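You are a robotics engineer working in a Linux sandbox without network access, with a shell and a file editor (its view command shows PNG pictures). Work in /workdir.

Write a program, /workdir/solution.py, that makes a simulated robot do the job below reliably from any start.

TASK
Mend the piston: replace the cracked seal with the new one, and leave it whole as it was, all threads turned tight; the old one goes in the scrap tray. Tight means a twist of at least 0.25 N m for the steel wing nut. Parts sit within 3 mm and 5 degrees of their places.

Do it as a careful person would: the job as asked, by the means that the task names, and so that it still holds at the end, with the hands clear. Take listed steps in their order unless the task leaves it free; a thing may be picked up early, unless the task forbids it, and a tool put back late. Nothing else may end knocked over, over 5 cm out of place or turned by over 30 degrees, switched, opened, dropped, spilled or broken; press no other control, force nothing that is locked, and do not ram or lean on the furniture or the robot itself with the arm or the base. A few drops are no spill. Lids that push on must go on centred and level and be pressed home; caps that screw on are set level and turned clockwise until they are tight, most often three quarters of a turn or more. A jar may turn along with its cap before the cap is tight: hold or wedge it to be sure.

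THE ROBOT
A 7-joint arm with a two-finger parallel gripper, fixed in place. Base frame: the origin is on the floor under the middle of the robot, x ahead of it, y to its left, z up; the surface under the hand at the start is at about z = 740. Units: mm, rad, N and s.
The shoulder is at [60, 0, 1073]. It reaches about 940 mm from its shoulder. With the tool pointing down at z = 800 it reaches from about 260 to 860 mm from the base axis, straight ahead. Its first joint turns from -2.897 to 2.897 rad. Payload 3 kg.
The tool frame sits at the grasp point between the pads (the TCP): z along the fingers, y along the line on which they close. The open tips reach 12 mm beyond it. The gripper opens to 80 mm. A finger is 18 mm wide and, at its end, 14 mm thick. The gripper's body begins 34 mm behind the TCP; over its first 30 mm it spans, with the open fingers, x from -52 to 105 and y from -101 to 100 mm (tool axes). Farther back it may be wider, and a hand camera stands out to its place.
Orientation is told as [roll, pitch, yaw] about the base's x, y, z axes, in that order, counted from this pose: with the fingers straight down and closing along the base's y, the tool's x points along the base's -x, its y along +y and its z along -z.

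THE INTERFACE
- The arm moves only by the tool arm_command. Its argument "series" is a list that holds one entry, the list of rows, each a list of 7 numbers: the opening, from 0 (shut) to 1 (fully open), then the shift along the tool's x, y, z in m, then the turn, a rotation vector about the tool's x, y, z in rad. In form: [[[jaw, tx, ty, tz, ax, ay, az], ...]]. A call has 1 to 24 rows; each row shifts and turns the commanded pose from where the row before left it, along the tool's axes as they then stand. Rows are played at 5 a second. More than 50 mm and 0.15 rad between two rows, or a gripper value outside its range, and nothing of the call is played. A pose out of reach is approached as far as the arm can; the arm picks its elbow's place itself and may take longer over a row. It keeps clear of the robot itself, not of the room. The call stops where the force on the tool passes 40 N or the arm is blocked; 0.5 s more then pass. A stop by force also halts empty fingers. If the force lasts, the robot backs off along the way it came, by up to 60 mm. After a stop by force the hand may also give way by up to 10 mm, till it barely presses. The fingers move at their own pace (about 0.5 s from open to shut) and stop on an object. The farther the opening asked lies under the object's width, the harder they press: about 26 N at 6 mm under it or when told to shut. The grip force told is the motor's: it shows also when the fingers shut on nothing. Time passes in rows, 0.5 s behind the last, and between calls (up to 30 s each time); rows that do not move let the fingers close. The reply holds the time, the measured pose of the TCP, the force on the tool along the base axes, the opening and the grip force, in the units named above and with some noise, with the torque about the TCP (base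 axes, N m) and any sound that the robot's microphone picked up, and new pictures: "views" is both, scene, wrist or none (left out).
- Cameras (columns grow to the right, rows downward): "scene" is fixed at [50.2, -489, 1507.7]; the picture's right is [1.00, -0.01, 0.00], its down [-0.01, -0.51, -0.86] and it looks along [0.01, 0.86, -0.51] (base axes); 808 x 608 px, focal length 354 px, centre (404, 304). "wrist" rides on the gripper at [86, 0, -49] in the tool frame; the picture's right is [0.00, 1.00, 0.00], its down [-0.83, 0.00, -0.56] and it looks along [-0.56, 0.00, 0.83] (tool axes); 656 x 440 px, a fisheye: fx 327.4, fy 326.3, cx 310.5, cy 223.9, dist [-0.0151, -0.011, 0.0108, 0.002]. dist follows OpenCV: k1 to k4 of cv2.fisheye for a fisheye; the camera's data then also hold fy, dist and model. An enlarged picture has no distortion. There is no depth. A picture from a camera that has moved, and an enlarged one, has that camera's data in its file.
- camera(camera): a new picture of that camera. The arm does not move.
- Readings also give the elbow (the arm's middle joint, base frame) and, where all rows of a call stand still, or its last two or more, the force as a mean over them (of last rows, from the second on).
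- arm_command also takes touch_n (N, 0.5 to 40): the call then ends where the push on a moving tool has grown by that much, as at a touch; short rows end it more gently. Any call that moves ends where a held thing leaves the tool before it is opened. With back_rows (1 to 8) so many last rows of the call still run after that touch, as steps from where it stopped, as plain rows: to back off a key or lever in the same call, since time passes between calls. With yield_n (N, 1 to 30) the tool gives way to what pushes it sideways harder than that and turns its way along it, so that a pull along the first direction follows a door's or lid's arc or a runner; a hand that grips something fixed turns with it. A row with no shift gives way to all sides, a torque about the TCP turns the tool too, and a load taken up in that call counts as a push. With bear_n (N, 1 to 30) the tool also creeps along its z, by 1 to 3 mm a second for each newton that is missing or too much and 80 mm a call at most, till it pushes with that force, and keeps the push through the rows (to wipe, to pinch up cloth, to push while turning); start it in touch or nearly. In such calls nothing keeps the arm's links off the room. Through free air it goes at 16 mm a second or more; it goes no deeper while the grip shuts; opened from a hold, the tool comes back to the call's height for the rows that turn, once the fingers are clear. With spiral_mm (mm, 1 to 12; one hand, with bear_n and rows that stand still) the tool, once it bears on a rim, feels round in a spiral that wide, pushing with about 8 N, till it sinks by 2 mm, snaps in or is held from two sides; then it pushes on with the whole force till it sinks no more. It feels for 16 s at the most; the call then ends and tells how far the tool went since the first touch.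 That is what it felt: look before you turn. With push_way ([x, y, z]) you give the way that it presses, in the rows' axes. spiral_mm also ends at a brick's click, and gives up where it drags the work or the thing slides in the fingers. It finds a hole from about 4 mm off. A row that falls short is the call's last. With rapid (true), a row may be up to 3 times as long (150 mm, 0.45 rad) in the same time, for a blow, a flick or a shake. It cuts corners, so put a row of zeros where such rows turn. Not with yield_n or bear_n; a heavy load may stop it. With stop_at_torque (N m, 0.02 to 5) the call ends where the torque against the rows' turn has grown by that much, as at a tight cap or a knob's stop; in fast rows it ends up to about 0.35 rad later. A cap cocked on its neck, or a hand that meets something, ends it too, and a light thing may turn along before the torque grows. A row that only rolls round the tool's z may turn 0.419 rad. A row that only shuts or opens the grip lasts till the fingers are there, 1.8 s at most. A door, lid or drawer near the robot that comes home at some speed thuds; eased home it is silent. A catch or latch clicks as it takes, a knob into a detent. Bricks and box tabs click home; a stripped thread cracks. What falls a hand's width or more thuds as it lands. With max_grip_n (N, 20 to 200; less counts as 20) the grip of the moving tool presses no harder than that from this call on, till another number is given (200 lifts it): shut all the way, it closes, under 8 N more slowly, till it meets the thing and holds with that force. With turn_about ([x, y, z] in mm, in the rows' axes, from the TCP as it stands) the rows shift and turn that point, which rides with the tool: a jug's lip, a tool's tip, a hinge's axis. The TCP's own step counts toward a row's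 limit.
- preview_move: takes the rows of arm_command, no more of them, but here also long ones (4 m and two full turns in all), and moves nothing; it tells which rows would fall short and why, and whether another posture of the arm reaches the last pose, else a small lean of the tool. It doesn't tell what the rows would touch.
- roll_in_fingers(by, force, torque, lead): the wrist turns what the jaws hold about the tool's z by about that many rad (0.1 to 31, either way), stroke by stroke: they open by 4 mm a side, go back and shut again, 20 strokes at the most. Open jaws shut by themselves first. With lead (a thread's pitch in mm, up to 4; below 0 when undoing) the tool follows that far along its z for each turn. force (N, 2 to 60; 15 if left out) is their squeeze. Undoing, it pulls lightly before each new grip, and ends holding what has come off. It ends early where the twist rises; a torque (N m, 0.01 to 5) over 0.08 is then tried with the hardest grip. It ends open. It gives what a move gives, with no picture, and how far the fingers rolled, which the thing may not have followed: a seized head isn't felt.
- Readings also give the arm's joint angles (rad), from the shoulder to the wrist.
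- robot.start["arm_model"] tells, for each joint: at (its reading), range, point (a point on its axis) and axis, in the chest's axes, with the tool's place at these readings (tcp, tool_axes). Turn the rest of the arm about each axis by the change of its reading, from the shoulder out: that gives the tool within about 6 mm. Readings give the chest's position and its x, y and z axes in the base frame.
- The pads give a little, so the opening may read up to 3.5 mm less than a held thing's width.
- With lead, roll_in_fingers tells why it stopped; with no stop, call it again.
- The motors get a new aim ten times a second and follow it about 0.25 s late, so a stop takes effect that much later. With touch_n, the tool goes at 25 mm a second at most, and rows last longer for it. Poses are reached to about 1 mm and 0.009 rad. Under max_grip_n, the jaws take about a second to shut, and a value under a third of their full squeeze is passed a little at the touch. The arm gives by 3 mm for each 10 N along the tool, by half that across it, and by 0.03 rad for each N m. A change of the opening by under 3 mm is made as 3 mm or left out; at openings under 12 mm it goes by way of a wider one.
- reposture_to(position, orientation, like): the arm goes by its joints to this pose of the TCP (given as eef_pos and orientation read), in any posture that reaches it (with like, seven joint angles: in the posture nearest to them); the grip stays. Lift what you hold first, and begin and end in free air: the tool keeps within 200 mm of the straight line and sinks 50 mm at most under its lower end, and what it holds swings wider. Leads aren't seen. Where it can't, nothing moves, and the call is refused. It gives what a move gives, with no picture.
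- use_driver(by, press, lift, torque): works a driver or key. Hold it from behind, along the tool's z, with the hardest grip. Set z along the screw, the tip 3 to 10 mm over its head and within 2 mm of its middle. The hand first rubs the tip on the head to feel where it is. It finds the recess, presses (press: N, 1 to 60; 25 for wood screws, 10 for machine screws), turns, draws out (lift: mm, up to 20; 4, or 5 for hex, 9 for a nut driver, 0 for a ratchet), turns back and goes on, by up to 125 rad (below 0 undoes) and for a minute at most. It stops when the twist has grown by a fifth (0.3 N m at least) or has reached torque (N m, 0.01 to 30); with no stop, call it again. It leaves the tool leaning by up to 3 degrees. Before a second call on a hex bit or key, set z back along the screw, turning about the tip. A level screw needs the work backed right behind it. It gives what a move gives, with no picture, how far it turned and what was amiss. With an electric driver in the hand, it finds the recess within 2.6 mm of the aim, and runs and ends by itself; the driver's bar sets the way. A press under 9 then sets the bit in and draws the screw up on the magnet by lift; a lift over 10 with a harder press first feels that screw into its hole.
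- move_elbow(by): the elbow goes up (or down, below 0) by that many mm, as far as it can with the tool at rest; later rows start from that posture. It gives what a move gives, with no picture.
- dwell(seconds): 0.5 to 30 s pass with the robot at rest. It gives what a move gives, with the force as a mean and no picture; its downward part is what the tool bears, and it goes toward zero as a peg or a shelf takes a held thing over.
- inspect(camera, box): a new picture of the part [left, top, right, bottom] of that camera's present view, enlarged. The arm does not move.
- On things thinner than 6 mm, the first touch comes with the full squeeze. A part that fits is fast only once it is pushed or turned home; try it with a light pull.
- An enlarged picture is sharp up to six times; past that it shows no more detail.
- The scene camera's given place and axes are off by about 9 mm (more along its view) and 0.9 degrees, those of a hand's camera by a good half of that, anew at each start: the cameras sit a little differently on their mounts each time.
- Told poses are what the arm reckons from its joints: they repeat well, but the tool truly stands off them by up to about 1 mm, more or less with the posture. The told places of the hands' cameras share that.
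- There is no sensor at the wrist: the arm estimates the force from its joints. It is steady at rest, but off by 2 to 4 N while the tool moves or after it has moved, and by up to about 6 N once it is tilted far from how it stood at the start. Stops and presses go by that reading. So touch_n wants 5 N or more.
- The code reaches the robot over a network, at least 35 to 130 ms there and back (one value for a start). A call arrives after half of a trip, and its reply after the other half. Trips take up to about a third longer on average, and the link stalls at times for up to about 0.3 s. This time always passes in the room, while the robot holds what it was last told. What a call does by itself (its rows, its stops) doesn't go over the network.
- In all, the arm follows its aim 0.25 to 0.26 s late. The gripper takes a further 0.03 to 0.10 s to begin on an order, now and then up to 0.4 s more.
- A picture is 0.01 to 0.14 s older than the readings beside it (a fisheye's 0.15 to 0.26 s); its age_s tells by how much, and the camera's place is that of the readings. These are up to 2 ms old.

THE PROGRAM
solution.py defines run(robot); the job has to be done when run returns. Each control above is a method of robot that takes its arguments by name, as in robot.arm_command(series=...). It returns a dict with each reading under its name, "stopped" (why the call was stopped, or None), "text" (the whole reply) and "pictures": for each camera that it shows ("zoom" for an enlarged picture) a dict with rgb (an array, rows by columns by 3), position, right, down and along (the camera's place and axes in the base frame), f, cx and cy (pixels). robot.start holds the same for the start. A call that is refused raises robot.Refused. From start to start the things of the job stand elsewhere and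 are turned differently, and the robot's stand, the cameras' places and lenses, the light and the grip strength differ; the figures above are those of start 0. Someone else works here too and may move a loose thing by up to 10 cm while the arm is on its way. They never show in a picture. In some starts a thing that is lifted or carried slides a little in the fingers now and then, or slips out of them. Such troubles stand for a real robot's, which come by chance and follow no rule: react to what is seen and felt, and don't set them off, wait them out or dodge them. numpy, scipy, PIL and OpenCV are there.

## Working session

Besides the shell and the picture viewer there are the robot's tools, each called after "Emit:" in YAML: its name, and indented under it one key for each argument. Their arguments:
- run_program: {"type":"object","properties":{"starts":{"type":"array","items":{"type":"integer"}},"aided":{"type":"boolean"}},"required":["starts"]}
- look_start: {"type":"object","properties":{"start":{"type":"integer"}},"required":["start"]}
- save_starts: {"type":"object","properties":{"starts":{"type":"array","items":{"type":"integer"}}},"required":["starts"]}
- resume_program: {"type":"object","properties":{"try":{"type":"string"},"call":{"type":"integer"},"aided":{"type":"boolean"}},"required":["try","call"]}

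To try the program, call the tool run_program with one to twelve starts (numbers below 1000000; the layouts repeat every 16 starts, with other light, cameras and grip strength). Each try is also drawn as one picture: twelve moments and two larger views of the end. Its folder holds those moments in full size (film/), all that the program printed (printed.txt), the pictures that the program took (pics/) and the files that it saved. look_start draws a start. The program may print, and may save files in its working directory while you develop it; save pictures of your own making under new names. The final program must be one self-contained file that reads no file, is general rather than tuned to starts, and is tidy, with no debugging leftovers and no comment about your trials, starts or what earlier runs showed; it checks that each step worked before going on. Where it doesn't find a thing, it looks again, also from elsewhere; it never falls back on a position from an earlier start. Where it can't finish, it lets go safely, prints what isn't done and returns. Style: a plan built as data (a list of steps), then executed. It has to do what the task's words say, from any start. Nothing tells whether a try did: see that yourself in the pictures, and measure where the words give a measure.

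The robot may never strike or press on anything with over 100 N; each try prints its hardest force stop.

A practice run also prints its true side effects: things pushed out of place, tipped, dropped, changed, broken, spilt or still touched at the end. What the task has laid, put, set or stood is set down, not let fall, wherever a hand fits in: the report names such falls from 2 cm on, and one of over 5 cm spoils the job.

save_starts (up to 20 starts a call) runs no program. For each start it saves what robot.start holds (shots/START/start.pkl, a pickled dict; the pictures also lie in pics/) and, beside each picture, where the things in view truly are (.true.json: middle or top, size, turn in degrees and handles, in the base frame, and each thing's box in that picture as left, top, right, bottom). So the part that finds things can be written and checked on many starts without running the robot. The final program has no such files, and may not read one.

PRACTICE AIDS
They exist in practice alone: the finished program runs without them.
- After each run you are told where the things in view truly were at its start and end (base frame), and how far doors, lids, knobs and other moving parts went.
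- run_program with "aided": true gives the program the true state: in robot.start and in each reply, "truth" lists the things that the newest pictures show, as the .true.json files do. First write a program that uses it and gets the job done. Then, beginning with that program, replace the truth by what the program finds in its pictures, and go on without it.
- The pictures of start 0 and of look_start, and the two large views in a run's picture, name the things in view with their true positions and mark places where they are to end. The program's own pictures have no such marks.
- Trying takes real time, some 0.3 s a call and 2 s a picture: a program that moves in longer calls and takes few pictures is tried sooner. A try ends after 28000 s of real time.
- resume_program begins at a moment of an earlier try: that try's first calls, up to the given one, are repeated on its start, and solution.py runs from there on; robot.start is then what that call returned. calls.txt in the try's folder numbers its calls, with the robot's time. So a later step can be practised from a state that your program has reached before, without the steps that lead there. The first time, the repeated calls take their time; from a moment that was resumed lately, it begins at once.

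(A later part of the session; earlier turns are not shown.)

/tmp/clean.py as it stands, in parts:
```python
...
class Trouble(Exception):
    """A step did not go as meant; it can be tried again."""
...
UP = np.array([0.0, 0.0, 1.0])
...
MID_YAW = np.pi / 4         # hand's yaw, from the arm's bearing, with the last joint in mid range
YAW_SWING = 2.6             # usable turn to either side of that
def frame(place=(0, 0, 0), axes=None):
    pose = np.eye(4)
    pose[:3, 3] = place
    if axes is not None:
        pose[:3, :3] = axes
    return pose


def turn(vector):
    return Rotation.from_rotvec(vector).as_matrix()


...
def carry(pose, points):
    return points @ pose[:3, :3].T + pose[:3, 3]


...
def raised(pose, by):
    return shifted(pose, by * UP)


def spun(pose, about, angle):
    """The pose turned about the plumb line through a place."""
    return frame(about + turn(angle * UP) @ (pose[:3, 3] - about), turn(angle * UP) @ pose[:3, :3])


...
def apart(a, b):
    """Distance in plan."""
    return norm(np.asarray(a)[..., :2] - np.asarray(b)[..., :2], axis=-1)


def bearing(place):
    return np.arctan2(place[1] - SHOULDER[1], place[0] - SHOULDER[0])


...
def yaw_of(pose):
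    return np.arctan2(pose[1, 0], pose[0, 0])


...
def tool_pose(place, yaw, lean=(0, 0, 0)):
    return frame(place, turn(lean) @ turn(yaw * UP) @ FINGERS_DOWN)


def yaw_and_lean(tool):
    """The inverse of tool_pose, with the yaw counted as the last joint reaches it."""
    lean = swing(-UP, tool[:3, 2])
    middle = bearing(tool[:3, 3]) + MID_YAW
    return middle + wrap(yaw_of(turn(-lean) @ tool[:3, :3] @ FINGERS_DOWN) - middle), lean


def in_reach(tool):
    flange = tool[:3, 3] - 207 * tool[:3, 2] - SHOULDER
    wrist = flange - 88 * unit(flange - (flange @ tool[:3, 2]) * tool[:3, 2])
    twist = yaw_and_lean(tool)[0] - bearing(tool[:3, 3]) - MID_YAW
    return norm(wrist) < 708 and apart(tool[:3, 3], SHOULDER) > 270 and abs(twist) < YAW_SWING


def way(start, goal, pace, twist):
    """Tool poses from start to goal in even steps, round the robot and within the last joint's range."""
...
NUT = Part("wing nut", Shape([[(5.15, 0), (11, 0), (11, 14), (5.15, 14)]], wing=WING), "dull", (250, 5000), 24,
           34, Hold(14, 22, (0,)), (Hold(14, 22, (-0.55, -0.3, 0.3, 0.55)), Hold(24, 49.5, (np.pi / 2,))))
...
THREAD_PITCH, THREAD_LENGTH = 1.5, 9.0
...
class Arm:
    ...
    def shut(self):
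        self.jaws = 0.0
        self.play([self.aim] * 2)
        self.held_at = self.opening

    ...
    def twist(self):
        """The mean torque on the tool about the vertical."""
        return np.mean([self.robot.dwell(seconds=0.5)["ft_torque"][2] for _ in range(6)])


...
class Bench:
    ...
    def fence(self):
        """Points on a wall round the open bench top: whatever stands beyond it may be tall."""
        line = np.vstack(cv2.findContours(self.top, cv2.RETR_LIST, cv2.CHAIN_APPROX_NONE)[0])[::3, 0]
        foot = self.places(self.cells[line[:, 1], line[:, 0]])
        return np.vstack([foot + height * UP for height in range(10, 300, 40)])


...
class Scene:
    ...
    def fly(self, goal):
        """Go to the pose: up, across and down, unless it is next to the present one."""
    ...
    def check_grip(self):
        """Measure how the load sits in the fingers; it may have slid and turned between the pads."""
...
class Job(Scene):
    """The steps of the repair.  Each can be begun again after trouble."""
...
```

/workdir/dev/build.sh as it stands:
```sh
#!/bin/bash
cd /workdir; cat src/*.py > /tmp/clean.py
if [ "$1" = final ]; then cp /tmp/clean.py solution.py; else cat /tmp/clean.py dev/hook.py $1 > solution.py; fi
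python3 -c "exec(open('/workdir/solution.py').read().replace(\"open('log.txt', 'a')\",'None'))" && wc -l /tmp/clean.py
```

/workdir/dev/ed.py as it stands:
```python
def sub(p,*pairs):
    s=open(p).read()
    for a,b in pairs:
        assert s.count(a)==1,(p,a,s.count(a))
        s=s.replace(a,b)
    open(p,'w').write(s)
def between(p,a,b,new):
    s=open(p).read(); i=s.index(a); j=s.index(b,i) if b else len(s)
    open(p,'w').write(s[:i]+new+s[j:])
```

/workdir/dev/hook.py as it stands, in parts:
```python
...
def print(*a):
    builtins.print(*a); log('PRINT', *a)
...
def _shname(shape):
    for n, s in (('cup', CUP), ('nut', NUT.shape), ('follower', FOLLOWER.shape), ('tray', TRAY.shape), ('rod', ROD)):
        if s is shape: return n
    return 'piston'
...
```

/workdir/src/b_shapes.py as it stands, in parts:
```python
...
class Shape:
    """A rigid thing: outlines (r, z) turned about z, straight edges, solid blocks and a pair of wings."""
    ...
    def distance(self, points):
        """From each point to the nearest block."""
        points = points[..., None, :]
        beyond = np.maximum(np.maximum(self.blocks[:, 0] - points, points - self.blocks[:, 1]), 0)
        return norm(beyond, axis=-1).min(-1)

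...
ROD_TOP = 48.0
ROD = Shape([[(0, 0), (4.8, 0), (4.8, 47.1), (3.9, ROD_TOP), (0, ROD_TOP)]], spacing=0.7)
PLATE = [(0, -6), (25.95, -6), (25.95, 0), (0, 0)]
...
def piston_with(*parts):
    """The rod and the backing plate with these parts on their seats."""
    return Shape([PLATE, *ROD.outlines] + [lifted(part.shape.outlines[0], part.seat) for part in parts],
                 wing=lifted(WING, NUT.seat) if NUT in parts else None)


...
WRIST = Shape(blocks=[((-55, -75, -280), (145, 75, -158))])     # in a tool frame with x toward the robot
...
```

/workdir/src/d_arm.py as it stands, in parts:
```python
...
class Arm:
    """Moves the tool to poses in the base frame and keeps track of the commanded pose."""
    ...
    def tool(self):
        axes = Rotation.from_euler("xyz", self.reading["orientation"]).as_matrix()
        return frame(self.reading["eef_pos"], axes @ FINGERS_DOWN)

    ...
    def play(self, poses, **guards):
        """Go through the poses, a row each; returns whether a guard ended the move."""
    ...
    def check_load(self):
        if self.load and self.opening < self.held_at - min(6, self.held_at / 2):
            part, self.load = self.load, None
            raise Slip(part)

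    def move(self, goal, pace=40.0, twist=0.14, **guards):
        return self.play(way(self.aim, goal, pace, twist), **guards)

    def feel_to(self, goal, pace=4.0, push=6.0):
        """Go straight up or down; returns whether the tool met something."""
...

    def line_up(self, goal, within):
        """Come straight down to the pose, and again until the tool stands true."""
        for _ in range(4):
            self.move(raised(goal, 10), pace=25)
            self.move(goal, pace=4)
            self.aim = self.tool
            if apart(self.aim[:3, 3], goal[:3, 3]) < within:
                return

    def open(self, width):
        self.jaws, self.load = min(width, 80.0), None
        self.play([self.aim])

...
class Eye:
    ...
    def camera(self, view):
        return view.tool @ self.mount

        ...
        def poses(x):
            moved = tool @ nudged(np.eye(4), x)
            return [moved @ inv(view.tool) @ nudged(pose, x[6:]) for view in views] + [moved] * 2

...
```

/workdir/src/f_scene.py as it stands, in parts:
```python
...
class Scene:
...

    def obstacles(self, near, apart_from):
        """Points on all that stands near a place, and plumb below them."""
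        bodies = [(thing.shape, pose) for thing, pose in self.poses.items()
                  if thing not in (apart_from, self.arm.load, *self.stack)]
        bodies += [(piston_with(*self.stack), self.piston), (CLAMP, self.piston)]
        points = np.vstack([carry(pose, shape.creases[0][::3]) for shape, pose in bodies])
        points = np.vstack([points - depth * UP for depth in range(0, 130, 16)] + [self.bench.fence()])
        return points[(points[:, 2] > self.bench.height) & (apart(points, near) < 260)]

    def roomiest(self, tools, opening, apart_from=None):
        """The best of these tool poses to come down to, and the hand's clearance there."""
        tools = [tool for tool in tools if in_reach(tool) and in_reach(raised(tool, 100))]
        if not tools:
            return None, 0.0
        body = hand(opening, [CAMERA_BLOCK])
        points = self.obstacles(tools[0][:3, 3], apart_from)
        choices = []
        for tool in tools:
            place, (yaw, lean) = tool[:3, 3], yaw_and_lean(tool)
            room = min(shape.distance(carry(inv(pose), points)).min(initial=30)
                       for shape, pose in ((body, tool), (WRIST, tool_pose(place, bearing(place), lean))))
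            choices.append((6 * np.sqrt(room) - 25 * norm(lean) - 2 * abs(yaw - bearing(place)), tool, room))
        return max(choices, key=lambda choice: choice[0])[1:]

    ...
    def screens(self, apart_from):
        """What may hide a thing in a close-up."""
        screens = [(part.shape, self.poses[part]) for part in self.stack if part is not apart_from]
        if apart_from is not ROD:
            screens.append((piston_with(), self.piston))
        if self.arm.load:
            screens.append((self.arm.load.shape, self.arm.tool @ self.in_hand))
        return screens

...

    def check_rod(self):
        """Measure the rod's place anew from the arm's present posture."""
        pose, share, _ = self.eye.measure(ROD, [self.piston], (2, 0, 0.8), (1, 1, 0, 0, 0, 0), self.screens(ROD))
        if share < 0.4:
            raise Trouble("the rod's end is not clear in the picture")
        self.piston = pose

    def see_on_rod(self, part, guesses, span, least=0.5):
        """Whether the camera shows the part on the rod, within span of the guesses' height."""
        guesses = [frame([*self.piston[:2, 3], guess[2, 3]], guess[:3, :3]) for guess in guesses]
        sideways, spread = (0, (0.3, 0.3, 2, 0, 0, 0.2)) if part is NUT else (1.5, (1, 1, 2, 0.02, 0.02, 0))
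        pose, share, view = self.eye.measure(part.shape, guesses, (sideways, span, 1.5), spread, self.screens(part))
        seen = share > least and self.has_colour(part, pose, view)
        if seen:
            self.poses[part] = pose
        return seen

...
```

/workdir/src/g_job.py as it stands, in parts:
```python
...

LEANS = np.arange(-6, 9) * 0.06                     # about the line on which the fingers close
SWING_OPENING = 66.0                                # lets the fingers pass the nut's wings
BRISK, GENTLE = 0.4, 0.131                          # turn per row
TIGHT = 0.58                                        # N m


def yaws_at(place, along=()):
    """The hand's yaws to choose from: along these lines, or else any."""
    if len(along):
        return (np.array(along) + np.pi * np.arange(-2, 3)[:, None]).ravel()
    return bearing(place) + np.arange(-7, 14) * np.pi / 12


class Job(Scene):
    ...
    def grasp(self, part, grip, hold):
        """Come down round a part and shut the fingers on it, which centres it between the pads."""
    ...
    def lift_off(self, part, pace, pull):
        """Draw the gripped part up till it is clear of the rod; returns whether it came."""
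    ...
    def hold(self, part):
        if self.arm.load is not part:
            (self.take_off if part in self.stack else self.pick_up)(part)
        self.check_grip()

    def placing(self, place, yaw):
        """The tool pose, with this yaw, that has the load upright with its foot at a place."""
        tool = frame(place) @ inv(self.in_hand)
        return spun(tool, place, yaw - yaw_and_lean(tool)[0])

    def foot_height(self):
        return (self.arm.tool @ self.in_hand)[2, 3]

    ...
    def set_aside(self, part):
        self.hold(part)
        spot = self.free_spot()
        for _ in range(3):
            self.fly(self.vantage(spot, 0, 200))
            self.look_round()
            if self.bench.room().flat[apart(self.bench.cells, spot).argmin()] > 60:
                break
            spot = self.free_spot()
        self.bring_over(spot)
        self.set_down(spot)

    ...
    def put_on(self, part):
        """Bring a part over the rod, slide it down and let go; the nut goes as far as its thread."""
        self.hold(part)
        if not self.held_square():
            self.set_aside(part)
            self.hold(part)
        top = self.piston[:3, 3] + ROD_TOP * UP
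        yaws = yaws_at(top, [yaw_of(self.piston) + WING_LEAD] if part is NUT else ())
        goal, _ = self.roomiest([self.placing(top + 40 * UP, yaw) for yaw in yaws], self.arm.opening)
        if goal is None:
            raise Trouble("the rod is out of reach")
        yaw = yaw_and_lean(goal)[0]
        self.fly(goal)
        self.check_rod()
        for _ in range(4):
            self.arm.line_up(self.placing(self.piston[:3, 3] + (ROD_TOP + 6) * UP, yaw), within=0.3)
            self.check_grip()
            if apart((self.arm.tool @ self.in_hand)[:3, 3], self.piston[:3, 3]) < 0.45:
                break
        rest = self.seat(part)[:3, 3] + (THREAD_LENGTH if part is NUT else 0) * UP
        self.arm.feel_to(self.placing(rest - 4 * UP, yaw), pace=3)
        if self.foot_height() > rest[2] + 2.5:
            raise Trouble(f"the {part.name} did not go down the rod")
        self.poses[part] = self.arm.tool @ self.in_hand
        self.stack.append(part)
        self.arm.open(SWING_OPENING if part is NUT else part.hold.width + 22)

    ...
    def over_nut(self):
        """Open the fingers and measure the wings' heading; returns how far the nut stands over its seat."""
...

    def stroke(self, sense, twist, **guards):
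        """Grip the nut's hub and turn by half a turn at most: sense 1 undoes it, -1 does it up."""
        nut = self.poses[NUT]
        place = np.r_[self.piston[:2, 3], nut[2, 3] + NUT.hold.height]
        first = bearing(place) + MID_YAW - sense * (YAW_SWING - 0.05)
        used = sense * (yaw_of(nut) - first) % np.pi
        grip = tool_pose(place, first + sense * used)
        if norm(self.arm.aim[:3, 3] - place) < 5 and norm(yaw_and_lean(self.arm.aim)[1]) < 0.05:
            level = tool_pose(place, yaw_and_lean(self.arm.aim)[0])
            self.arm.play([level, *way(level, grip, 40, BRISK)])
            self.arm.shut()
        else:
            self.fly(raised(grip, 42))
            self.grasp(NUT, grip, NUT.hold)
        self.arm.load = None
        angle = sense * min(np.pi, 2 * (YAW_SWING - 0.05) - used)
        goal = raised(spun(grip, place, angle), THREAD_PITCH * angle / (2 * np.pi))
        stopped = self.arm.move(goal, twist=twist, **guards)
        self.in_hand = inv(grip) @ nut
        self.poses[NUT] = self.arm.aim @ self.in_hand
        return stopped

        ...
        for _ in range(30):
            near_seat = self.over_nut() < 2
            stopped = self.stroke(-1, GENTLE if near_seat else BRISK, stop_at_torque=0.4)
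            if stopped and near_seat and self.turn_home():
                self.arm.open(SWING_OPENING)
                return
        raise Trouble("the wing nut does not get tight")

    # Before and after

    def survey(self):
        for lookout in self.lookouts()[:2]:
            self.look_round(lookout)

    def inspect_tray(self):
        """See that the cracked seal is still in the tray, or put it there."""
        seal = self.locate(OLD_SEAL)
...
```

View /tmp/v.png

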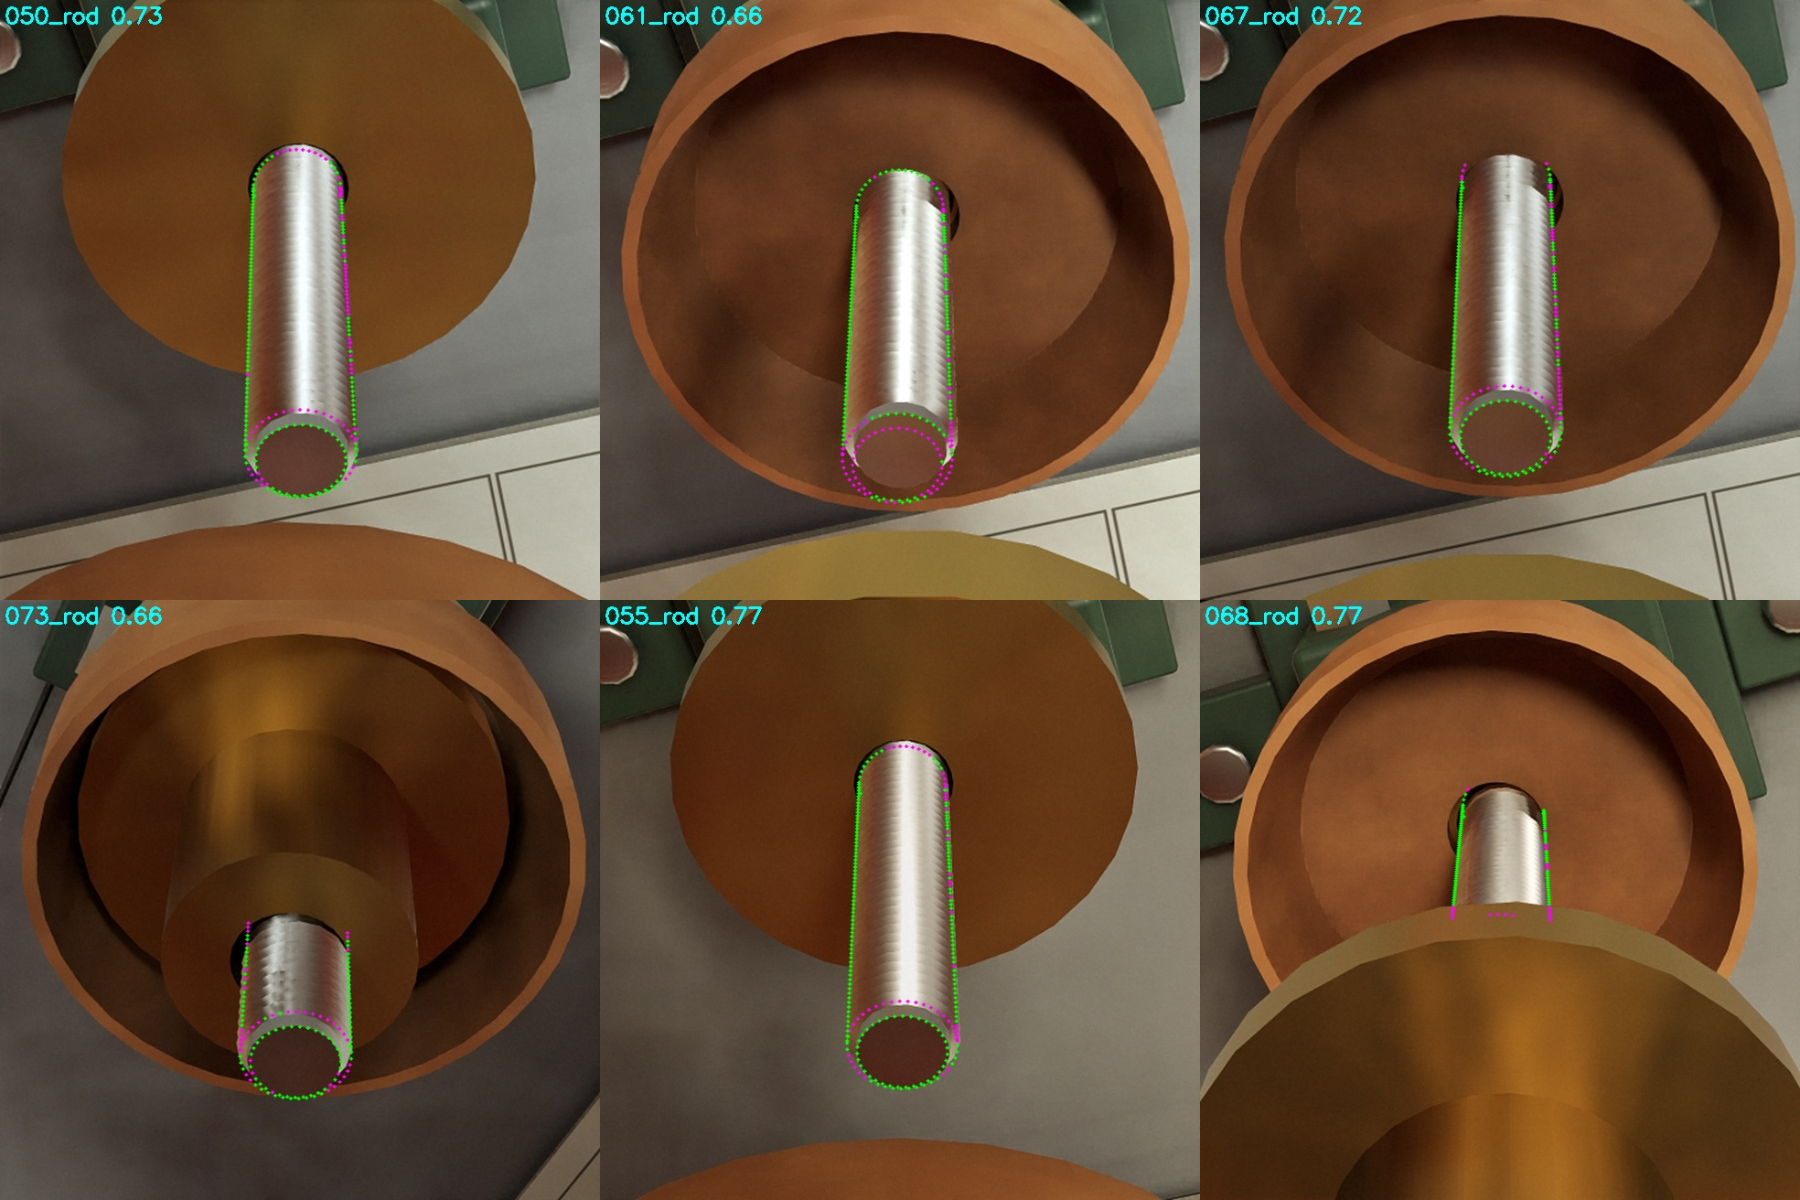

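```bash
cd /workdir; awk '/STEP fit follower/{f=1} /STEP fit wing/{f=0} f' runs/014_start10/log.txt | grep -v "match\|wide\|spots\|free_spot" | awk '{ if ($2=="TRUE") {t=$0; next} if (t!="" && $2 ~ /^#/) {split(t,a,"]"); printf "%s   T%s]%s\n", substr($0,1,150), substr(a[1],index(a[1],"[")), a[2]; t=""} else print substr($0,1,150)}' | sed 's/  */ /g' | head -120
```

```text
 355.4 === STEP fit follower
 355.4 seated follower
 355.4 put_on follower
 355.4 pick_up follower
 355.4 roomiest [415.09 292.21 919.29] [ 0.69 0. -0. 0. ] room 28.4
 355.4 #266 1 [656.9, 303.8, 918.7] [-0.002, -0.009, 0.471] F [-0.3, -0.4, 1.3] Tz -0.05 o 78.5 
 356.7 #267 6 [414.7, 292.2, 918.0] [0.0, -0.005, 0.684] F [-0.3, 0.3, 1.7] Tz -0.01 o 78.5 
 359.6 roomiest [415.03 292. 769.87] [ 0.69 -0.19 0.23 0. ] room 30.0
 359.6 #270 1 [415.3, 292.7, 918.1] [-0.007, -0.002, 0.684] F [-0.3, 0.4, 1.5] Tz -0.01 o 46.4 
 361.6 #271 3 [415.1, 292.0, 918.0] [-0.001, 0.295, 0.684] F [-0.4, 1.3, 1.4] Tz 0.07 o 46.4 
 362.8 #272 5 [415.5, 292.2, 810.8] [-0.001, 0.295, 0.686] F [0.0, -0.5, 1.3] Tz -0.04 o 46.4 
 365.4 grasp follower 
 365.4 #275 1 [415.5, 291.8, 810.9] [-0.001, 0.295, 0.686] F [0.0, -0.4, 1.6] Tz -0.03 o 46.4 
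 366.7 #276 3 [415.7, 292.1, 801.1] [-0.003, 0.295, 0.686] F [0.4, 0.2, 1.3] Tz 0.06 o 46.4 
 367.9 #277 8 {'touch_n': 8} [415.1, 293.3, 770.1] [-0.002, 0.304, 0.686] F [-1.3, -0.3, 1.5] Tz 0.1 o 46.4 
 370.0 #278 2 [415.2, 293.3, 770.6] [-0.005, 0.304, 0.686] F [-1.2, 0.6, 2.6] Tz 0.05 o 22.7 T[415.0, 293.0, 755.0] 10.0 1
 371.6 #279 6 [415.0, 292.9, 919.3] [-0.002, 0.304, 0.686] F [-0.6, 0.3, -0.3] Tz -0.07 o 22.7 T[415.0, 293.0, 904.0] 10.0 1
 374.4 check_grip [-9.15 0.32 29.77] axis [ 297.87 -13.71 -954.51]
 374.4 check_grip [-9.16 0.34 29.77] axis [ 298.01 -14.4 -954.46]
 374.4 #283 7 [504.4, 116.8, 939.3] [0.002, 0.0, 0.253] F [-0.2, -0.7, -0.5] Tz -0.1 o 22.7 T[509.0, 118.0, 925.0] -16.0 18
 378.6 bring_over 
 378.6 roomiest [504.01 116.17 770.44] [ 0.78 -0.22 0.21 0. ] room 21.9
 378.6 #286 6 [504.1, 117.0, 919.1] [-0.014, 0.305, 0.772] F [-0.1, 0.6, 0.6] Tz 0.0 o 22.7 T[504.0, 117.0, 904.0] 15.0 0
 380.6 #287 5 [504.0, 117.0, 810.4] [-0.014, 0.305, 0.78] F [-0.1, 1.2, -0.7] Tz -0.02 o 22.7 T[504.0, 117.0, 795.0] 16.0 0
 383.3 check_grip [-9.16 0.36 29.79] axis [ 298.51 -14.09 -954.3 ]
 383.3 set_down 
 383.3 #290 12 {'touch_n': 6.0} [503.7, 117.1, 770.2] [-0.014, 0.305, 0.78] F [-1.9, 0.4, 2.3] Tz 0.14 o 22.7 ['stopped in row 12: the force on T[504.0, 117.0, 755.0] 16.0 0
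 387.0 #291 1 [503.6, 117.0, 770.2] [-0.014, 0.306, 0.778] F [-1.7, 0.5, 1.9] Tz 0.12 o 32.8 
 387.9 #292 4 [503.1, 116.4, 814.9] [-0.014, 0.306, 0.778] F [0.0, 0.0, 0.7] Tz -0.06 o 32.8 
 390.4 pick_up follower
 390.4 roomiest [503.42 116.4 919.29] [ 0.26 0. -0. 0. ] room 18.0
 390.4 #295 5 [502.8, 116.7, 919.6] [-0.014, 0.304, 0.78] F [-0.2, -0.7, 0.9] Tz -0.22 o 32.8 
 392.6 #296 6 [502.3, 117.1, 919.8] [-0.004, 0.0, 0.255] F [-0.8, -0.5, 0.9] Tz -0.09 o 32.8 
 395.4 roomiest [503.32 116.57 770.11] [ 0.52 -0.18 0.31 0. ] room 29.7
 395.4 #299 1 [502.4, 117.1, 919.3] [-0.003, 0.002, 0.258] F [-0.7, -0.8, 0.9] Tz -0.1 o 45.7 
 397.4 #300 5 [502.6, 117.5, 918.9] [0.004, 0.361, 0.519] F [-1.1, -0.4, 2.1] Tz -0.05 o 45.7 
 399.0 #301 5 [502.8, 117.3, 811.9] [0.002, 0.361, 0.517] F [-0.9, 0.2, 2.0] Tz 0.16 o 45.7 
 401.6 grasp follower 
 401.6 #304 1 [502.8, 117.3, 813.1] [0.002, 0.36, 0.517] F [-0.7, -0.2, 1.9] Tz 0.09 o 45.7 
 403.0 #305 3 [502.9, 117.3, 803.3] [0.002, 0.36, 0.517] F [-1.2, 1.1, 2.1] Tz 0.19 o 45.7 
 404.2 #306 9 {'touch_n': 8} [503.8, 116.1, 770.2] [0.002, 0.36, 0.517] F [-0.6, -0.4, 1.3] Tz 0.08 o 45.7 
 406.6 #307 2 [503.7, 115.8, 770.1] [-0.005, 0.358, 0.52] F [-0.6, -0.5, 1.3] Tz 0.06 o 23.0 T[504.0, 116.0, 755.0] 16.0 0
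 407.8 #308 6 [503.2, 116.7, 918.2] [-0.004, 0.36, 0.522] F [0.7, -0.7, 0.5] Tz -0.09 o 23.0 T[503.0, 117.0, 903.0] 16.0 0
 410.6 check_grip [-10.91 0.12 29.1 ] axis [ 347.8 -5.37 -937.55]
 410.6 roomiest [656.97 303.66 934.36] [ 0.47 -0.17 0.31 0. ] room 30.0
 410.6 #311 9 [657.6, 303.6, 933.1] [-0.01, 0.358, 0.471] F [0.1, -0.1, -0.9] Tz -0.02 o 23.0 T[657.0, 303.0, 918.0] 13.0 0
 414.6 #314 1 [655.4, 303.5, 910.1] [-0.011, 0.356, 0.473] F [-0.8, -0.4, 0.1] Tz -0.12 o 23.0 T[655.0, 303.0, 895.0] 13.0 0
 415.7 #315 3 [655.4, 303.4, 899.4] [-0.011, 0.356, 0.473] F [-1.3, -0.2, 0.4] Tz 0.06 o 23.0 T[655.0, 303.0, 885.0] 13.0 0
 416.9 #316 1 [655.4, 302.9, 910.5] [-0.004, 0.358, 0.466] F [-1.2, 1.1, -0.9] Tz -0.13 o 23.0 T[655.0, 303.0, 896.0] 12.0 0
 417.6 #317 3 [655.6, 302.6, 900.7] [-0.001, 0.356, 0.466] F [-1.4, -0.2, -0.7] Tz -0.04 o 23.0 T[655.0, 303.0, 886.0] 12.0 0
 418.8 #318 1 [654.3, 303.4, 909.5] [-0.011, 0.356, 0.473] F [-0.4, 0.2, -0.9] Tz -0.03 o 23.0 T[654.0, 303.0, 895.0] 13.0 0
 419.6 #319 3 [655.5, 303.1, 899.7] [-0.011, 0.356, 0.473] F [0.3, -0.6, -0.3] Tz 0.04 o 23.0 T[656.0, 303.0, 885.0] 13.0 0
 421.8 check_grip [-10.92 0.11 29.11] axis [ 348.08 -5.61 -937.45]
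 421.8 #322 18 {'touch_n': 6.0} [655.5, 303.3, 893.9] [-0.011, 0.354, 0.473] F [-0.4, -0.8, 2.0] Tz 0.07 o 23.0 ['stopped in row 5: the force on T[656.0, 303.0, 879.0] 13.0 0
 423.9 PRINT Trouble: the follower did not go down the rod.
 423.9 recover 
 423.9 #323 2 [655.4, 302.8, 918.7] [-0.011, 0.354, 0.473] F [-1.0, -0.3, -0.1] Tz -0.15 o 23.0 T[655.0, 303.0, 904.0] 13.0 0
 424.9 #324 9 [619.5, 286.1, 939.1] [-0.002, -0.002, 1.269] F [0.3, 0.2, 0.6] Tz -0.25 o 23.0 T[621.0, 291.0, 925.0] 57.0 21
 427.3 seated follower
 427.3 put_on follower
 428.4 check_grip [-10.94 0.16 29.15] axis [ 347.87 -6.98 -937.52]
 428.4 check_grip [-10.96 0.16 29.15] axis [ 348.06 -6.49 -937.45]
 428.4 #328 8 [416.0, 292.2, 938.3] [0.0, 0.002, 0.686] F [-1.3, -0.4, -0.1] Tz -0.14 o 23.0 T[420.0, 296.0, 924.0] 24.0 20
 432.9 bring_over 
 432.9 roomiest [415.88 291.95 770.42] [ 0.69 -0.23 0.27 0. ] room 30.0
 432.9 #331 3 [415.5, 292.2, 918.6] [-0.012, 0.353, 0.684] F [0.1, -0.7, 0.1] Tz -0.09 o 23.0 T[416.0, 292.0, 903.0] 25.0 1
 434.4 #332 5 [416.3, 292.2, 809.4] [-0.01, 0.354, 0.684] F [-1.1, -0.5, -0.1] Tz 0.0 o 23.0 T[417.0, 292.0, 794.0] 25.0 0
 437.0 check_grip [-10.93 0.12 29.12] axis [ 348.11 -5.05 -937.44]
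 437.0 set_down 
 437.0 #335 12 {'touch_n': 6.0} [416.2, 291.9, 769.9] [-0.01, 0.354, 0.686] F [-0.8, 0.9, 1.8] Tz 0.1 o 23.0 ['stopped in row 12: the force on t T[416.0, 292.0, 755.0] 25.0 0
 440.6 #336 1 [416.2, 291.9, 769.9] [-0.01, 0.354, 0.686] F [-0.2, 1.1, 1.1] Tz 0.08 o 32.8 
 441.6 #337 4 [416.4, 290.8, 815.2] [-0.009, 0.352, 0.686] F [0.6, 0.5, 0.9] Tz -0.15 o 32.8 
 444.1 pick_up follower
 444.1 roomiest [416.11 291.96 919.29] [ 0.69 0. -0. 0. ] room 29.2
 444.1 #340 5 [415.5, 291.6, 919.7] [-0.008, 0.353, 0.686] F [-1.0, -0.6, 1.6] Tz -0.18 o 32.8 
 446.2 #341 3 [416.2, 291.3, 919.3] [0.002, -0.003, 0.686] F [-1.2, -2.3, 0.8] Tz -0.06 o 32.8 
 448.4 roomiest [415.76 291.8 770.06] [ 0.69 -0.19 0.23 0. ] room 30.0
 448.4 #344 1 [416.2, 291.3, 919.3] [0.002, -0.002, 0.686] F [-1.0, -2.4, 0.8] Tz -0.06 o 46.1 
 450.6 #345 3 [416.1, 291.9, 920.2] [-0.003, 0.298, 0.688] F [-0.2, 1.7, 2.4] Tz -0.06 o 46.1 
 451.8 #346 5 [416.1, 291.6, 811.9] [-0.003, 0.3, 0.688] F [1.3, 0.0, 1.2] Tz 0.02 o 46.1 
 454.5 grasp follower 
 454.5 #349 1 [416.6, 291.8, 812.1] [-0.003, 0.298, 0.686] F [0.3, -0.5, 1.0] Tz -0.02 o 46.1 
 455.8 #350 3 [416.4, 291.6, 802.0] [-0.003, 0.298, 0.686] F [-1.1, -1.9, 1.9] Tz -0.02 o 46.1 
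 456.9 #351 8 {'touch_n': 8} [416.3, 292.5, 770.3] [-0.003, 0.298, 0.688] F [0.0, -0.4, 1.9] Tz -0.08 o 46.1 
 459.2 #352 2 [416.3, 292.5, 770.4] [-0.002, 0.298, 0.688] F [0.1, 0.1, 1.9] Tz -0.1 o 22.7 T[416.0, 292.0, 755.0] 24.0 0
 460.3 #353 6 [415.9, 291.6, 919.0] [-0.001, 0.298, 0.686] F [0.7, 0.4, -0.4] Tz -0.12 o 23.0 T[416.0, 291.0, 904.0] 24.0 0
 463.2 check_grip [-8.78 -0. 30. ] axis [ 290.88 -0.64 -956.76]
 463.2 roomiest [655.66 303.12 934.54] [ 0.47 -0.13 0.26 0. ] room 30.0
 463.2 #356 9 [656.0, 302.8, 934.2] [0.002, 0.297, 0.473] F [-0.8, -0.1, 0.0] Tz 0.07 o 22.7 T[655.0, 303.0, 919.0] 12.0 0
 467.2 #359 1 [655.1, 302.1, 910.5] [0.002, 0.297, 0.473] F [-1.1, 0.4, 0.4] Tz 0.09 o 22.7 T[655.0, 302.0, 895.0] 12.0 0
 468.4 #360 3 [655.5, 302.3, 900.4] [0.002, 0.297, 0.473] F [-0.1, 1.0, 0.8] Tz 0.09 o 22.7 T[655.0, 302.0, 885.0] 12.0 0
 469.6 #361 1 [654.5, 302.7, 910.3] [0.002, 0.297, 0.473] F [-0.2, 0.4, -0.7] Tz -0.1 o 22.7 T[654.0, 302.0, 895.0] 12.0 0
 470.5 #362 3 [654.3, 302.8, 900.2] [0.002, 0.297, 0.473] F [-0.6, -0.2, 1.0] Tz -0.03 o 22.7 T[654.0, 303.0, 885.0] 12.0 0
 471.6 #363 1 [655.2, 301.6, 910.3] [-0.007, 0.295, 0.462] F [-1.4, 0.7, 0.4] Tz -0.11 o 22.7 T[655.0, 301.0, 895.0] 11.0 0
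 472.4 #364 3 [655.2, 301.8, 900.1] [-0.007, 0.295, 0.462] F [-0.3, -0.1, 0.5] Tz 0.11 o 22.7 T[655.0, 301.0, 885.0] 11.0 0
 473.6 #365 1 [654.3, 302.2, 910.3] [0.002, 0.297, 0.474] F [-0.4, -0.6, -0.8] Tz -0.09 o 22.7 T[654.0, 302.0, 895.0] 12.0 0
 474.4 #366 3 [655.1, 303.1, 900.7] [0.002, 0.295, 0.474] F [-0.4, -0.5, -0.2] Tz 0.03 o 22.7 T[655.0, 303.0, 886.0] 12.0 0
 476.6 check_grip [-8.81 -0.03 30.02] axis [ 290.91 0.51 -956.75]
 476.6 #369 1 [654.8, 302.2, 910.5] [0.002, 0.295, 0.474] F [-1.7, 0.0, -0.5] Tz -0.07 o 22.7 T[654.0, 302.0, 895.0] 12.0 0
 478.0 #370 3 [654.9, 302.2, 900.5] [0.002, 0.295, 0.474] F [-2.4, -0.2, 0.0] Tz 0.12 o 22.7 T[654.0, 302.0, 886.0] 12.0 0
 480.2 check_grip [-8.81 -0.02 30.01] axis [ 291.3 0.44 -956.63]
 480.2 #373 18 {'touch_n': 6.0} [654.9, 302.1, 893.9] [0.002, 0.293, 0.474] F [-1.3, -0.3, 0.5] Tz 0.1 o 22.7 ['stopped in row 5: the force on t T[654.0, 302.0, 879.0] 12.0 0
 482.4 PRINT Trouble: the follower did not go down the rod.
 482.4 recover 
 482.4 #374 2 [654.5, 302.2, 919.4] [0.003, 0.295, 0.474] F [-1.1, -0.3, -0.4] Tz -0.17 o 22.7 T[654.0, 302.0, 904.0] 12.0 0
 483.4 #375 8 [618.8, 283.5, 938.5] [-0.003, -0.002, 1.264] F [-1.1, 0.0, -0.9] Tz 0.02 o 22.7 T[620.0, 287.0, 924.0] 56.0 17
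 485.5 seated follower
 485.5 put_on follower
 486.6 check_grip [-8.78 -0.05 30.04] axis [ 291.64 2.25 -956.52]
 486.6 check_grip [-8.78 -0.05 30.04] axis [ 291.47 2.4 -956.58]
 486.6 #379 8 [416.1, 291.2, 937.6] [-0.003, -0.006, 0.691] F [-0.3, 0.8, 0.0] Tz -0.08 o 22.7 T[419.0, 294.0, 923.0] 23.0 18
 491.1 bring_over 
 491.1 roomiest [416.29 292.21 770.58] [ 0.69 -0.19 0.23 0. ] room 30.0
 491.1 #382 3 [416.2, 291.4, 918.0] [0.0, 0.295, 0.688] F [0.3, -0.5, 0.7] Tz 0.08 o 22.7 T[416.0, 291.0, 903.0] 24.0 0
 492.5 #383 5 [416.4, 291.9, 850.7] [0.0, 0.295, 0.688] F [-1.4, -0.9, 0.6] Tz 0.02 o 0.0 ['stopped in row 4: the held thing left the tool; the T[416.0, 290.0, 755.0] 16.0 0
 493.7 PRINT Trouble: the follower slipped out of the fingers.
 493.7 recover 
 493.7 #384 1 [416.1, 291.6, 850.8] [0.0, 0.293, 0.688] F [-1.6, -1.4, 0.2] Tz -0.02 o 24.8 
 494.6 #385 3 [415.8, 291.8, 919.7] [0.0, 0.291, 0.688] F [-1.4, -0.8, 0.5] Tz -0.2 o 24.8 
 495.8 seated follower
```

```bash
cd /workdir; python3 - <<'E'
exec(open('dev/ed.py').read())
between('src/f_scene.py','    def check_rod(self):','    def see_on_rod(','')
sub('src/f_scene.py',
('''        screens = [(part.shape, self.poses[part]) for part in self.stack if part is not apart_from]
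        if apart_from is not ROD:
            screens.append((piston_with(), self.piston))
''','''        screens = [(part.shape, self.poses[part]) for part in self.stack if part is not apart_from]
        screens.append((piston_with(), self.piston))
'''),
('''    def obstacles(self, near, apart_from):
        """Points on all that stands near a place, and plumb below them."""''','''    def obstacles(self, apart_from):
        """Points on the things that stand on the bench, and plumb below them."""'''),
('''        points = np.vstack([points - depth * UP for depth in range(0, 130, 16)] + [self.bench.fence()])
        return points[(points[:, 2] > self.bench.height) & (apart(points, near) < 260)]
''','''        points = np.vstack([points - depth * UP for depth in range(0, 130, 16)])
        return points[points[:, 2] > self.bench.height]
'''),
('''        points = self.obstacles(tools[0][:3, 3], apart_from)
''','''        things, fence = (points[apart(points, tools[0][:3, 3]) < 280]
                         for points in (self.obstacles(apart_from), self.bench.fence()))
'''),
('''            room = min(shape.distance(carry(inv(pose), points)).min(initial=30)
                       for shape, pose in ((body, tool), (WRIST, tool_pose(place, bearing(place), lean))))
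            choices.append((6 * np.sqrt(room) - 25 * norm(lean) - 2 * abs(yaw - bearing(place)), tool, room))
''','''            pairs = (body, tool, things), (body, tool, fence), (WRIST, tool_pose(place, bearing(place), lean), things)
            room = min(shape.distance(carry(inv(pose), points)).min(initial=22) for shape, pose, points in pairs)
            choices.append((6 * np.sqrt(room) - 40 * norm(lean) - 2 * abs(yaw - bearing(place)), tool, room))
'''))
sub('src/b_shapes.py',
('''ROD = Shape([[(0, 0), (4.8, 0), (4.8, 47.1), (3.9, ROD_TOP), (0, ROD_TOP)]], spacing=0.7)''','''ROD = [(0, 0), (4.8, 0), (4.8, 47.1), (3.9, ROD_TOP), (0, ROD_TOP)]'''),
('''[PLATE, *ROD.outlines]''','''[PLATE, ROD]'''))
sub('dev/hook.py',(", ('rod', ROD))",")"))
sub('src/d_arm.py',
('''    def line_up(self''','''    def feel_for_hole(self):
        """Bear down lightly and circle till the load drops on."""
        down = self.aim[:3, :3].T @ -UP
        self.reading = self.robot.arm_command(series=[[[self.jaws / 80, 0, 0, 0, 0, 0, 0]] * 2], bear_n=6,
                                              spiral_mm=3, push_way=down.round(4).tolist())
        self.aim, self.at_rest = self.tool, False
        self.check_load()

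    def line_up(self'''))
E
cat > dev/x_sp.py <<'E'

def _run(robot):
    robot.start=dict(robot.start); robot.start['pictures']=robot.camera(camera='wrist')['pictures']
    job=Job(Arm(robot)); arm=job.arm
    arm.jaws=0
    for off in ((0,0),(0,1.5),(-2.5,0),(1.5,-1.5)):
        if off!=(0,0):
            arm.move(raised(arm.aim,905-arm.aim[2,3]),pace=6); arm.line_up(frame([727.8+off[0],375.6+off[1],899],arm.aim[:3,:3]),0.3)
            print('feel',arm.feel_to(raised(arm.aim,-20),pace=3),arm.tool[:3,3])
        arm.feel_for_hole(); print(arm.reading['t'],arm.tool[:3,3],arm.reading['wrist_force'],arm.reading['stopped'],[l for l in arm.reading['text'].split('\n') if 'spiral' in l or 'touch' in l or 'command' in l])
        arm.play([arm.aim]*2); print(' then',arm.tool[:3,3],arm.reading['wrist_force'])
E
dev/build.sh dev/x_sp.py
```

```text
1337 /tmp/clean.py
```

Emit:
resume_program:
  try: "014_start8"
  call: 289
  aided: true

```text
start 8: the program ran to its end; ended at 450 s after 33 calls; force stops 0; side effects: piston follower is still touched; picture: runs/016_start8/film.png
truly, at the start (base frame, mm): backing plate middle [728.0, 375.0, 813.0], turned -45.0 degrees; new seal middle [635.0, 181.0, 749.0], turned 139.0 degrees; brass follower middle [728.0, 375.0, 835.0], turned -45.0 degrees; steel wing nut middle [728.0, 375.0, 864.0], turned -45.0 degrees; cracked seal middle [728.0, 375.0, 825.0], turned -45.0 degrees; scrap tray top [559.0, 559.0, 744.0], turned -45.0 degrees
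truly, at the end (base frame, mm): backing plate middle [728.0, 375.0, 813.0], turned -45.0 degrees; new seal middle [729.0, 375.0, 825.0], turned 151.0 degrees; brass follower middle [729.0, 375.0, 835.0], turned -68.0 degrees; steel wing nut middle [489.0, 360.0, 754.0], turned -140.0 degrees; cracked seal middle [560.0, 559.0, 753.0], turned 4.0 degrees; scrap tray top [559.0, 559.0, 744.0], turned -45.0 degrees; leaflet middle [929.0, 444.0, 873.0], turned -45.0 degrees; scrap tray middle [559.0, 559.0, 754.0], turned -45.0 degrees
393.7 [729.  375.5 848.8] [0.6, 0.5, 1.6] stopped in row 2: it sank and bears again, or is held from two sides; the commanded pose is now the measured one ['the tool went since the first touch: [-0.6, -0.6, -43.2]', 'stopped in row 2: it sank and bears again, or is held from two sides; the commanded pose is now the measured one']
 then [729.1 375.6 848.8] [0.6, 0.5, 1.0]
feel False [728.1 376.7 878.1]
413.9 [727.5 375.7 849. ] [2.1, 1.8, -1.4] stopped in row 2: it sank and bears again, or is held from two sides; the commanded pose is now the measured one ['the tool went since the first touch: [-0.7, -1.1, 0.1]', 'stopped in row 2: it sank and bears again, or is held from two sides; the commanded pose is now the measured one']
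 then [727.5 375.6 849.3] [1.2, 1.4, -1.2]
feel True [725.2 375.6 893. ]
432.8 [728.6 376.2 848.8] [-1.5, 1.6, 0.2] stopped in row 2: it sank and bears again, or is held from two sides; the commanded pose is now the measured one ['the tool went since the first touch: [3.4, 0.6, -44.0]', 'stopped in row 2: it sank and bears again, or is held from two sides; the commanded pose is now the measured one']
 then [728.6 376.2 848.8] [-1.2, 1.7, 0.2]
feel True [729.5 373.9 892.7]
448.8 [728.8 376.5 848.7] [-0.3, 0.0, 1.1] stopped in row 2: it sank and bears again, or is held from two sides; the commanded pose is now the measured one ['the tool went since the first touch: [-0.7, 2.3, -44.0]', 'stopped in row 2: it sank and bears again, or is held from two sides; the commanded pose is now the measured one']
 then [728.8 376.5 848.7] [-0.1, 0.1, 0.8]
```

```bash
cd /workdir; python3 - <<'E'
exec(open('dev/ed.py').read())
between('src/g_job.py','    def stroke(self','    # Before and after','''    def grip_nut(self, sense):
        """Grip the hub to undo the nut (sense 1) or to do it up (-1); returns the angle for one stroke."""
        place = np.r_[self.piston[:2, 3], self.poses[NUT][2, 3] + NUT.hold.height]
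        first = bearing(place) + MID_YAW - sense * STROKE_SWING
        used = sense * (yaw_of(self.poses[NUT]) - first) % np.pi
        grip = tool_pose(place, first + sense * used)
        if norm(self.arm.aim[:3, 3] - place) < 5 and norm(yaw_and_lean(self.arm.aim)[1]) < 0.05:
            level = tool_pose(place, yaw_and_lean(self.arm.aim)[0])
            self.arm.play([level, *way(level, grip, 40, BRISK)])
            self.arm.shut()
        else:
            self.fly(raised(grip, 42))
            self.grasp(NUT, grip, NUT.hold)
        self.arm.load, self.in_hand = None, inv(grip) @ self.poses[NUT]
        return sense * min(np.pi, 2 * STROKE_SWING - used)

    def turn_nut(self, angle, twist, **guards):
        """Turn the gripped nut along its thread; returns whether a guard ended the turn."""
        goal = raised(spun(self.arm.aim, self.piston[:3, 3], angle), THREAD_PITCH * angle / (2 * np.pi))
        stopped = self.arm.move(goal, twist=twist, **guards)
        self.poses[NUT] = self.arm.aim @ self.in_hand
        return stopped

    def unscrew(self):
        """Undo the nut till a light pull lifts it; it is then in the fingers."""
        for _ in range(24):
            height = self.over_nut()
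            stroke = self.grip_nut(1)
            near_end = height > THREAD_LENGTH - 1.2
            if near_end and self.lift_off(NUT, pace=1.5, pull=8):
                return
            self.turn_nut(stroke, GENTLE if near_end or height < 0.5 else BRISK, stop_at_torque=0.9)
        raise Trouble("the wing nut does not come loose")

    def turn_home(self):
        """Turn on in small steps; the pads slip round the hub till the wings bear on the fingers."""
        for _ in range(22):
            if not in_reach(spun(self.arm.aim, self.piston[:3, 3], -CREEP)):
                break
            self.turn_nut(-CREEP, GENTLE)
            if self.arm.reading["ft_torque"][2] > TIGHT - 0.15 and self.arm.twist() > TIGHT:
                return True
        return False

    def tighten(self):
        """Run the nut down to its seat and turn it till the twist is there."""
        for _ in range(30):
            near_seat = self.over_nut() < 2
            stopped = self.turn_nut(self.grip_nut(-1), GENTLE if near_seat else BRISK, stop_at_torque=0.4)
            if stopped and near_seat and self.turn_home():
                self.arm.open(SWING_OPENING)
                return
        raise Trouble("the wing nut does not get tight")

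''')
between('src/g_job.py','LEANS =','def yaws_at','''LEANS = np.arange(-6, 9) * 0.06         # about the line on which the fingers close
SWING_OPENING = 66.0                    # lets the fingers pass the nut's wings
STROKE_SWING = YAW_SWING - 0.05
BRISK, GENTLE, CREEP = 0.4, 0.131, 0.06     # turn per row
TIGHT = 0.58                            # N m as read, which leaves room for the reading's error


''')
sub('src/g_job.py',
('''        self.check_rod()
        for _ in range(4):
            self.arm.line_up(self.placing(self.piston[:3, 3] + (ROD_TOP + 6) * UP, yaw), within=0.3)
            self.check_grip()
            if apart((self.arm.tool @ self.in_hand)[:3, 3], self.piston[:3, 3]) < 0.45:
                break
''','''        for _ in range(3):
            self.arm.line_up(self.placing(top + 6 * UP, yaw), within=0.4)
            self.check_grip()
            if apart((self.arm.tool @ self.in_hand)[:3, 3], top) < 0.6:
                break
'''),
('''        if self.foot_height() > rest[2] + 2.5:
''','''        if self.foot_height() > top[2] - 2:
            self.arm.feel_for_hole()
        if self.foot_height() > rest[2] + 2.5:
'''))
E
dev/build.sh
```

```text
1341 /tmp/clean.py
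```

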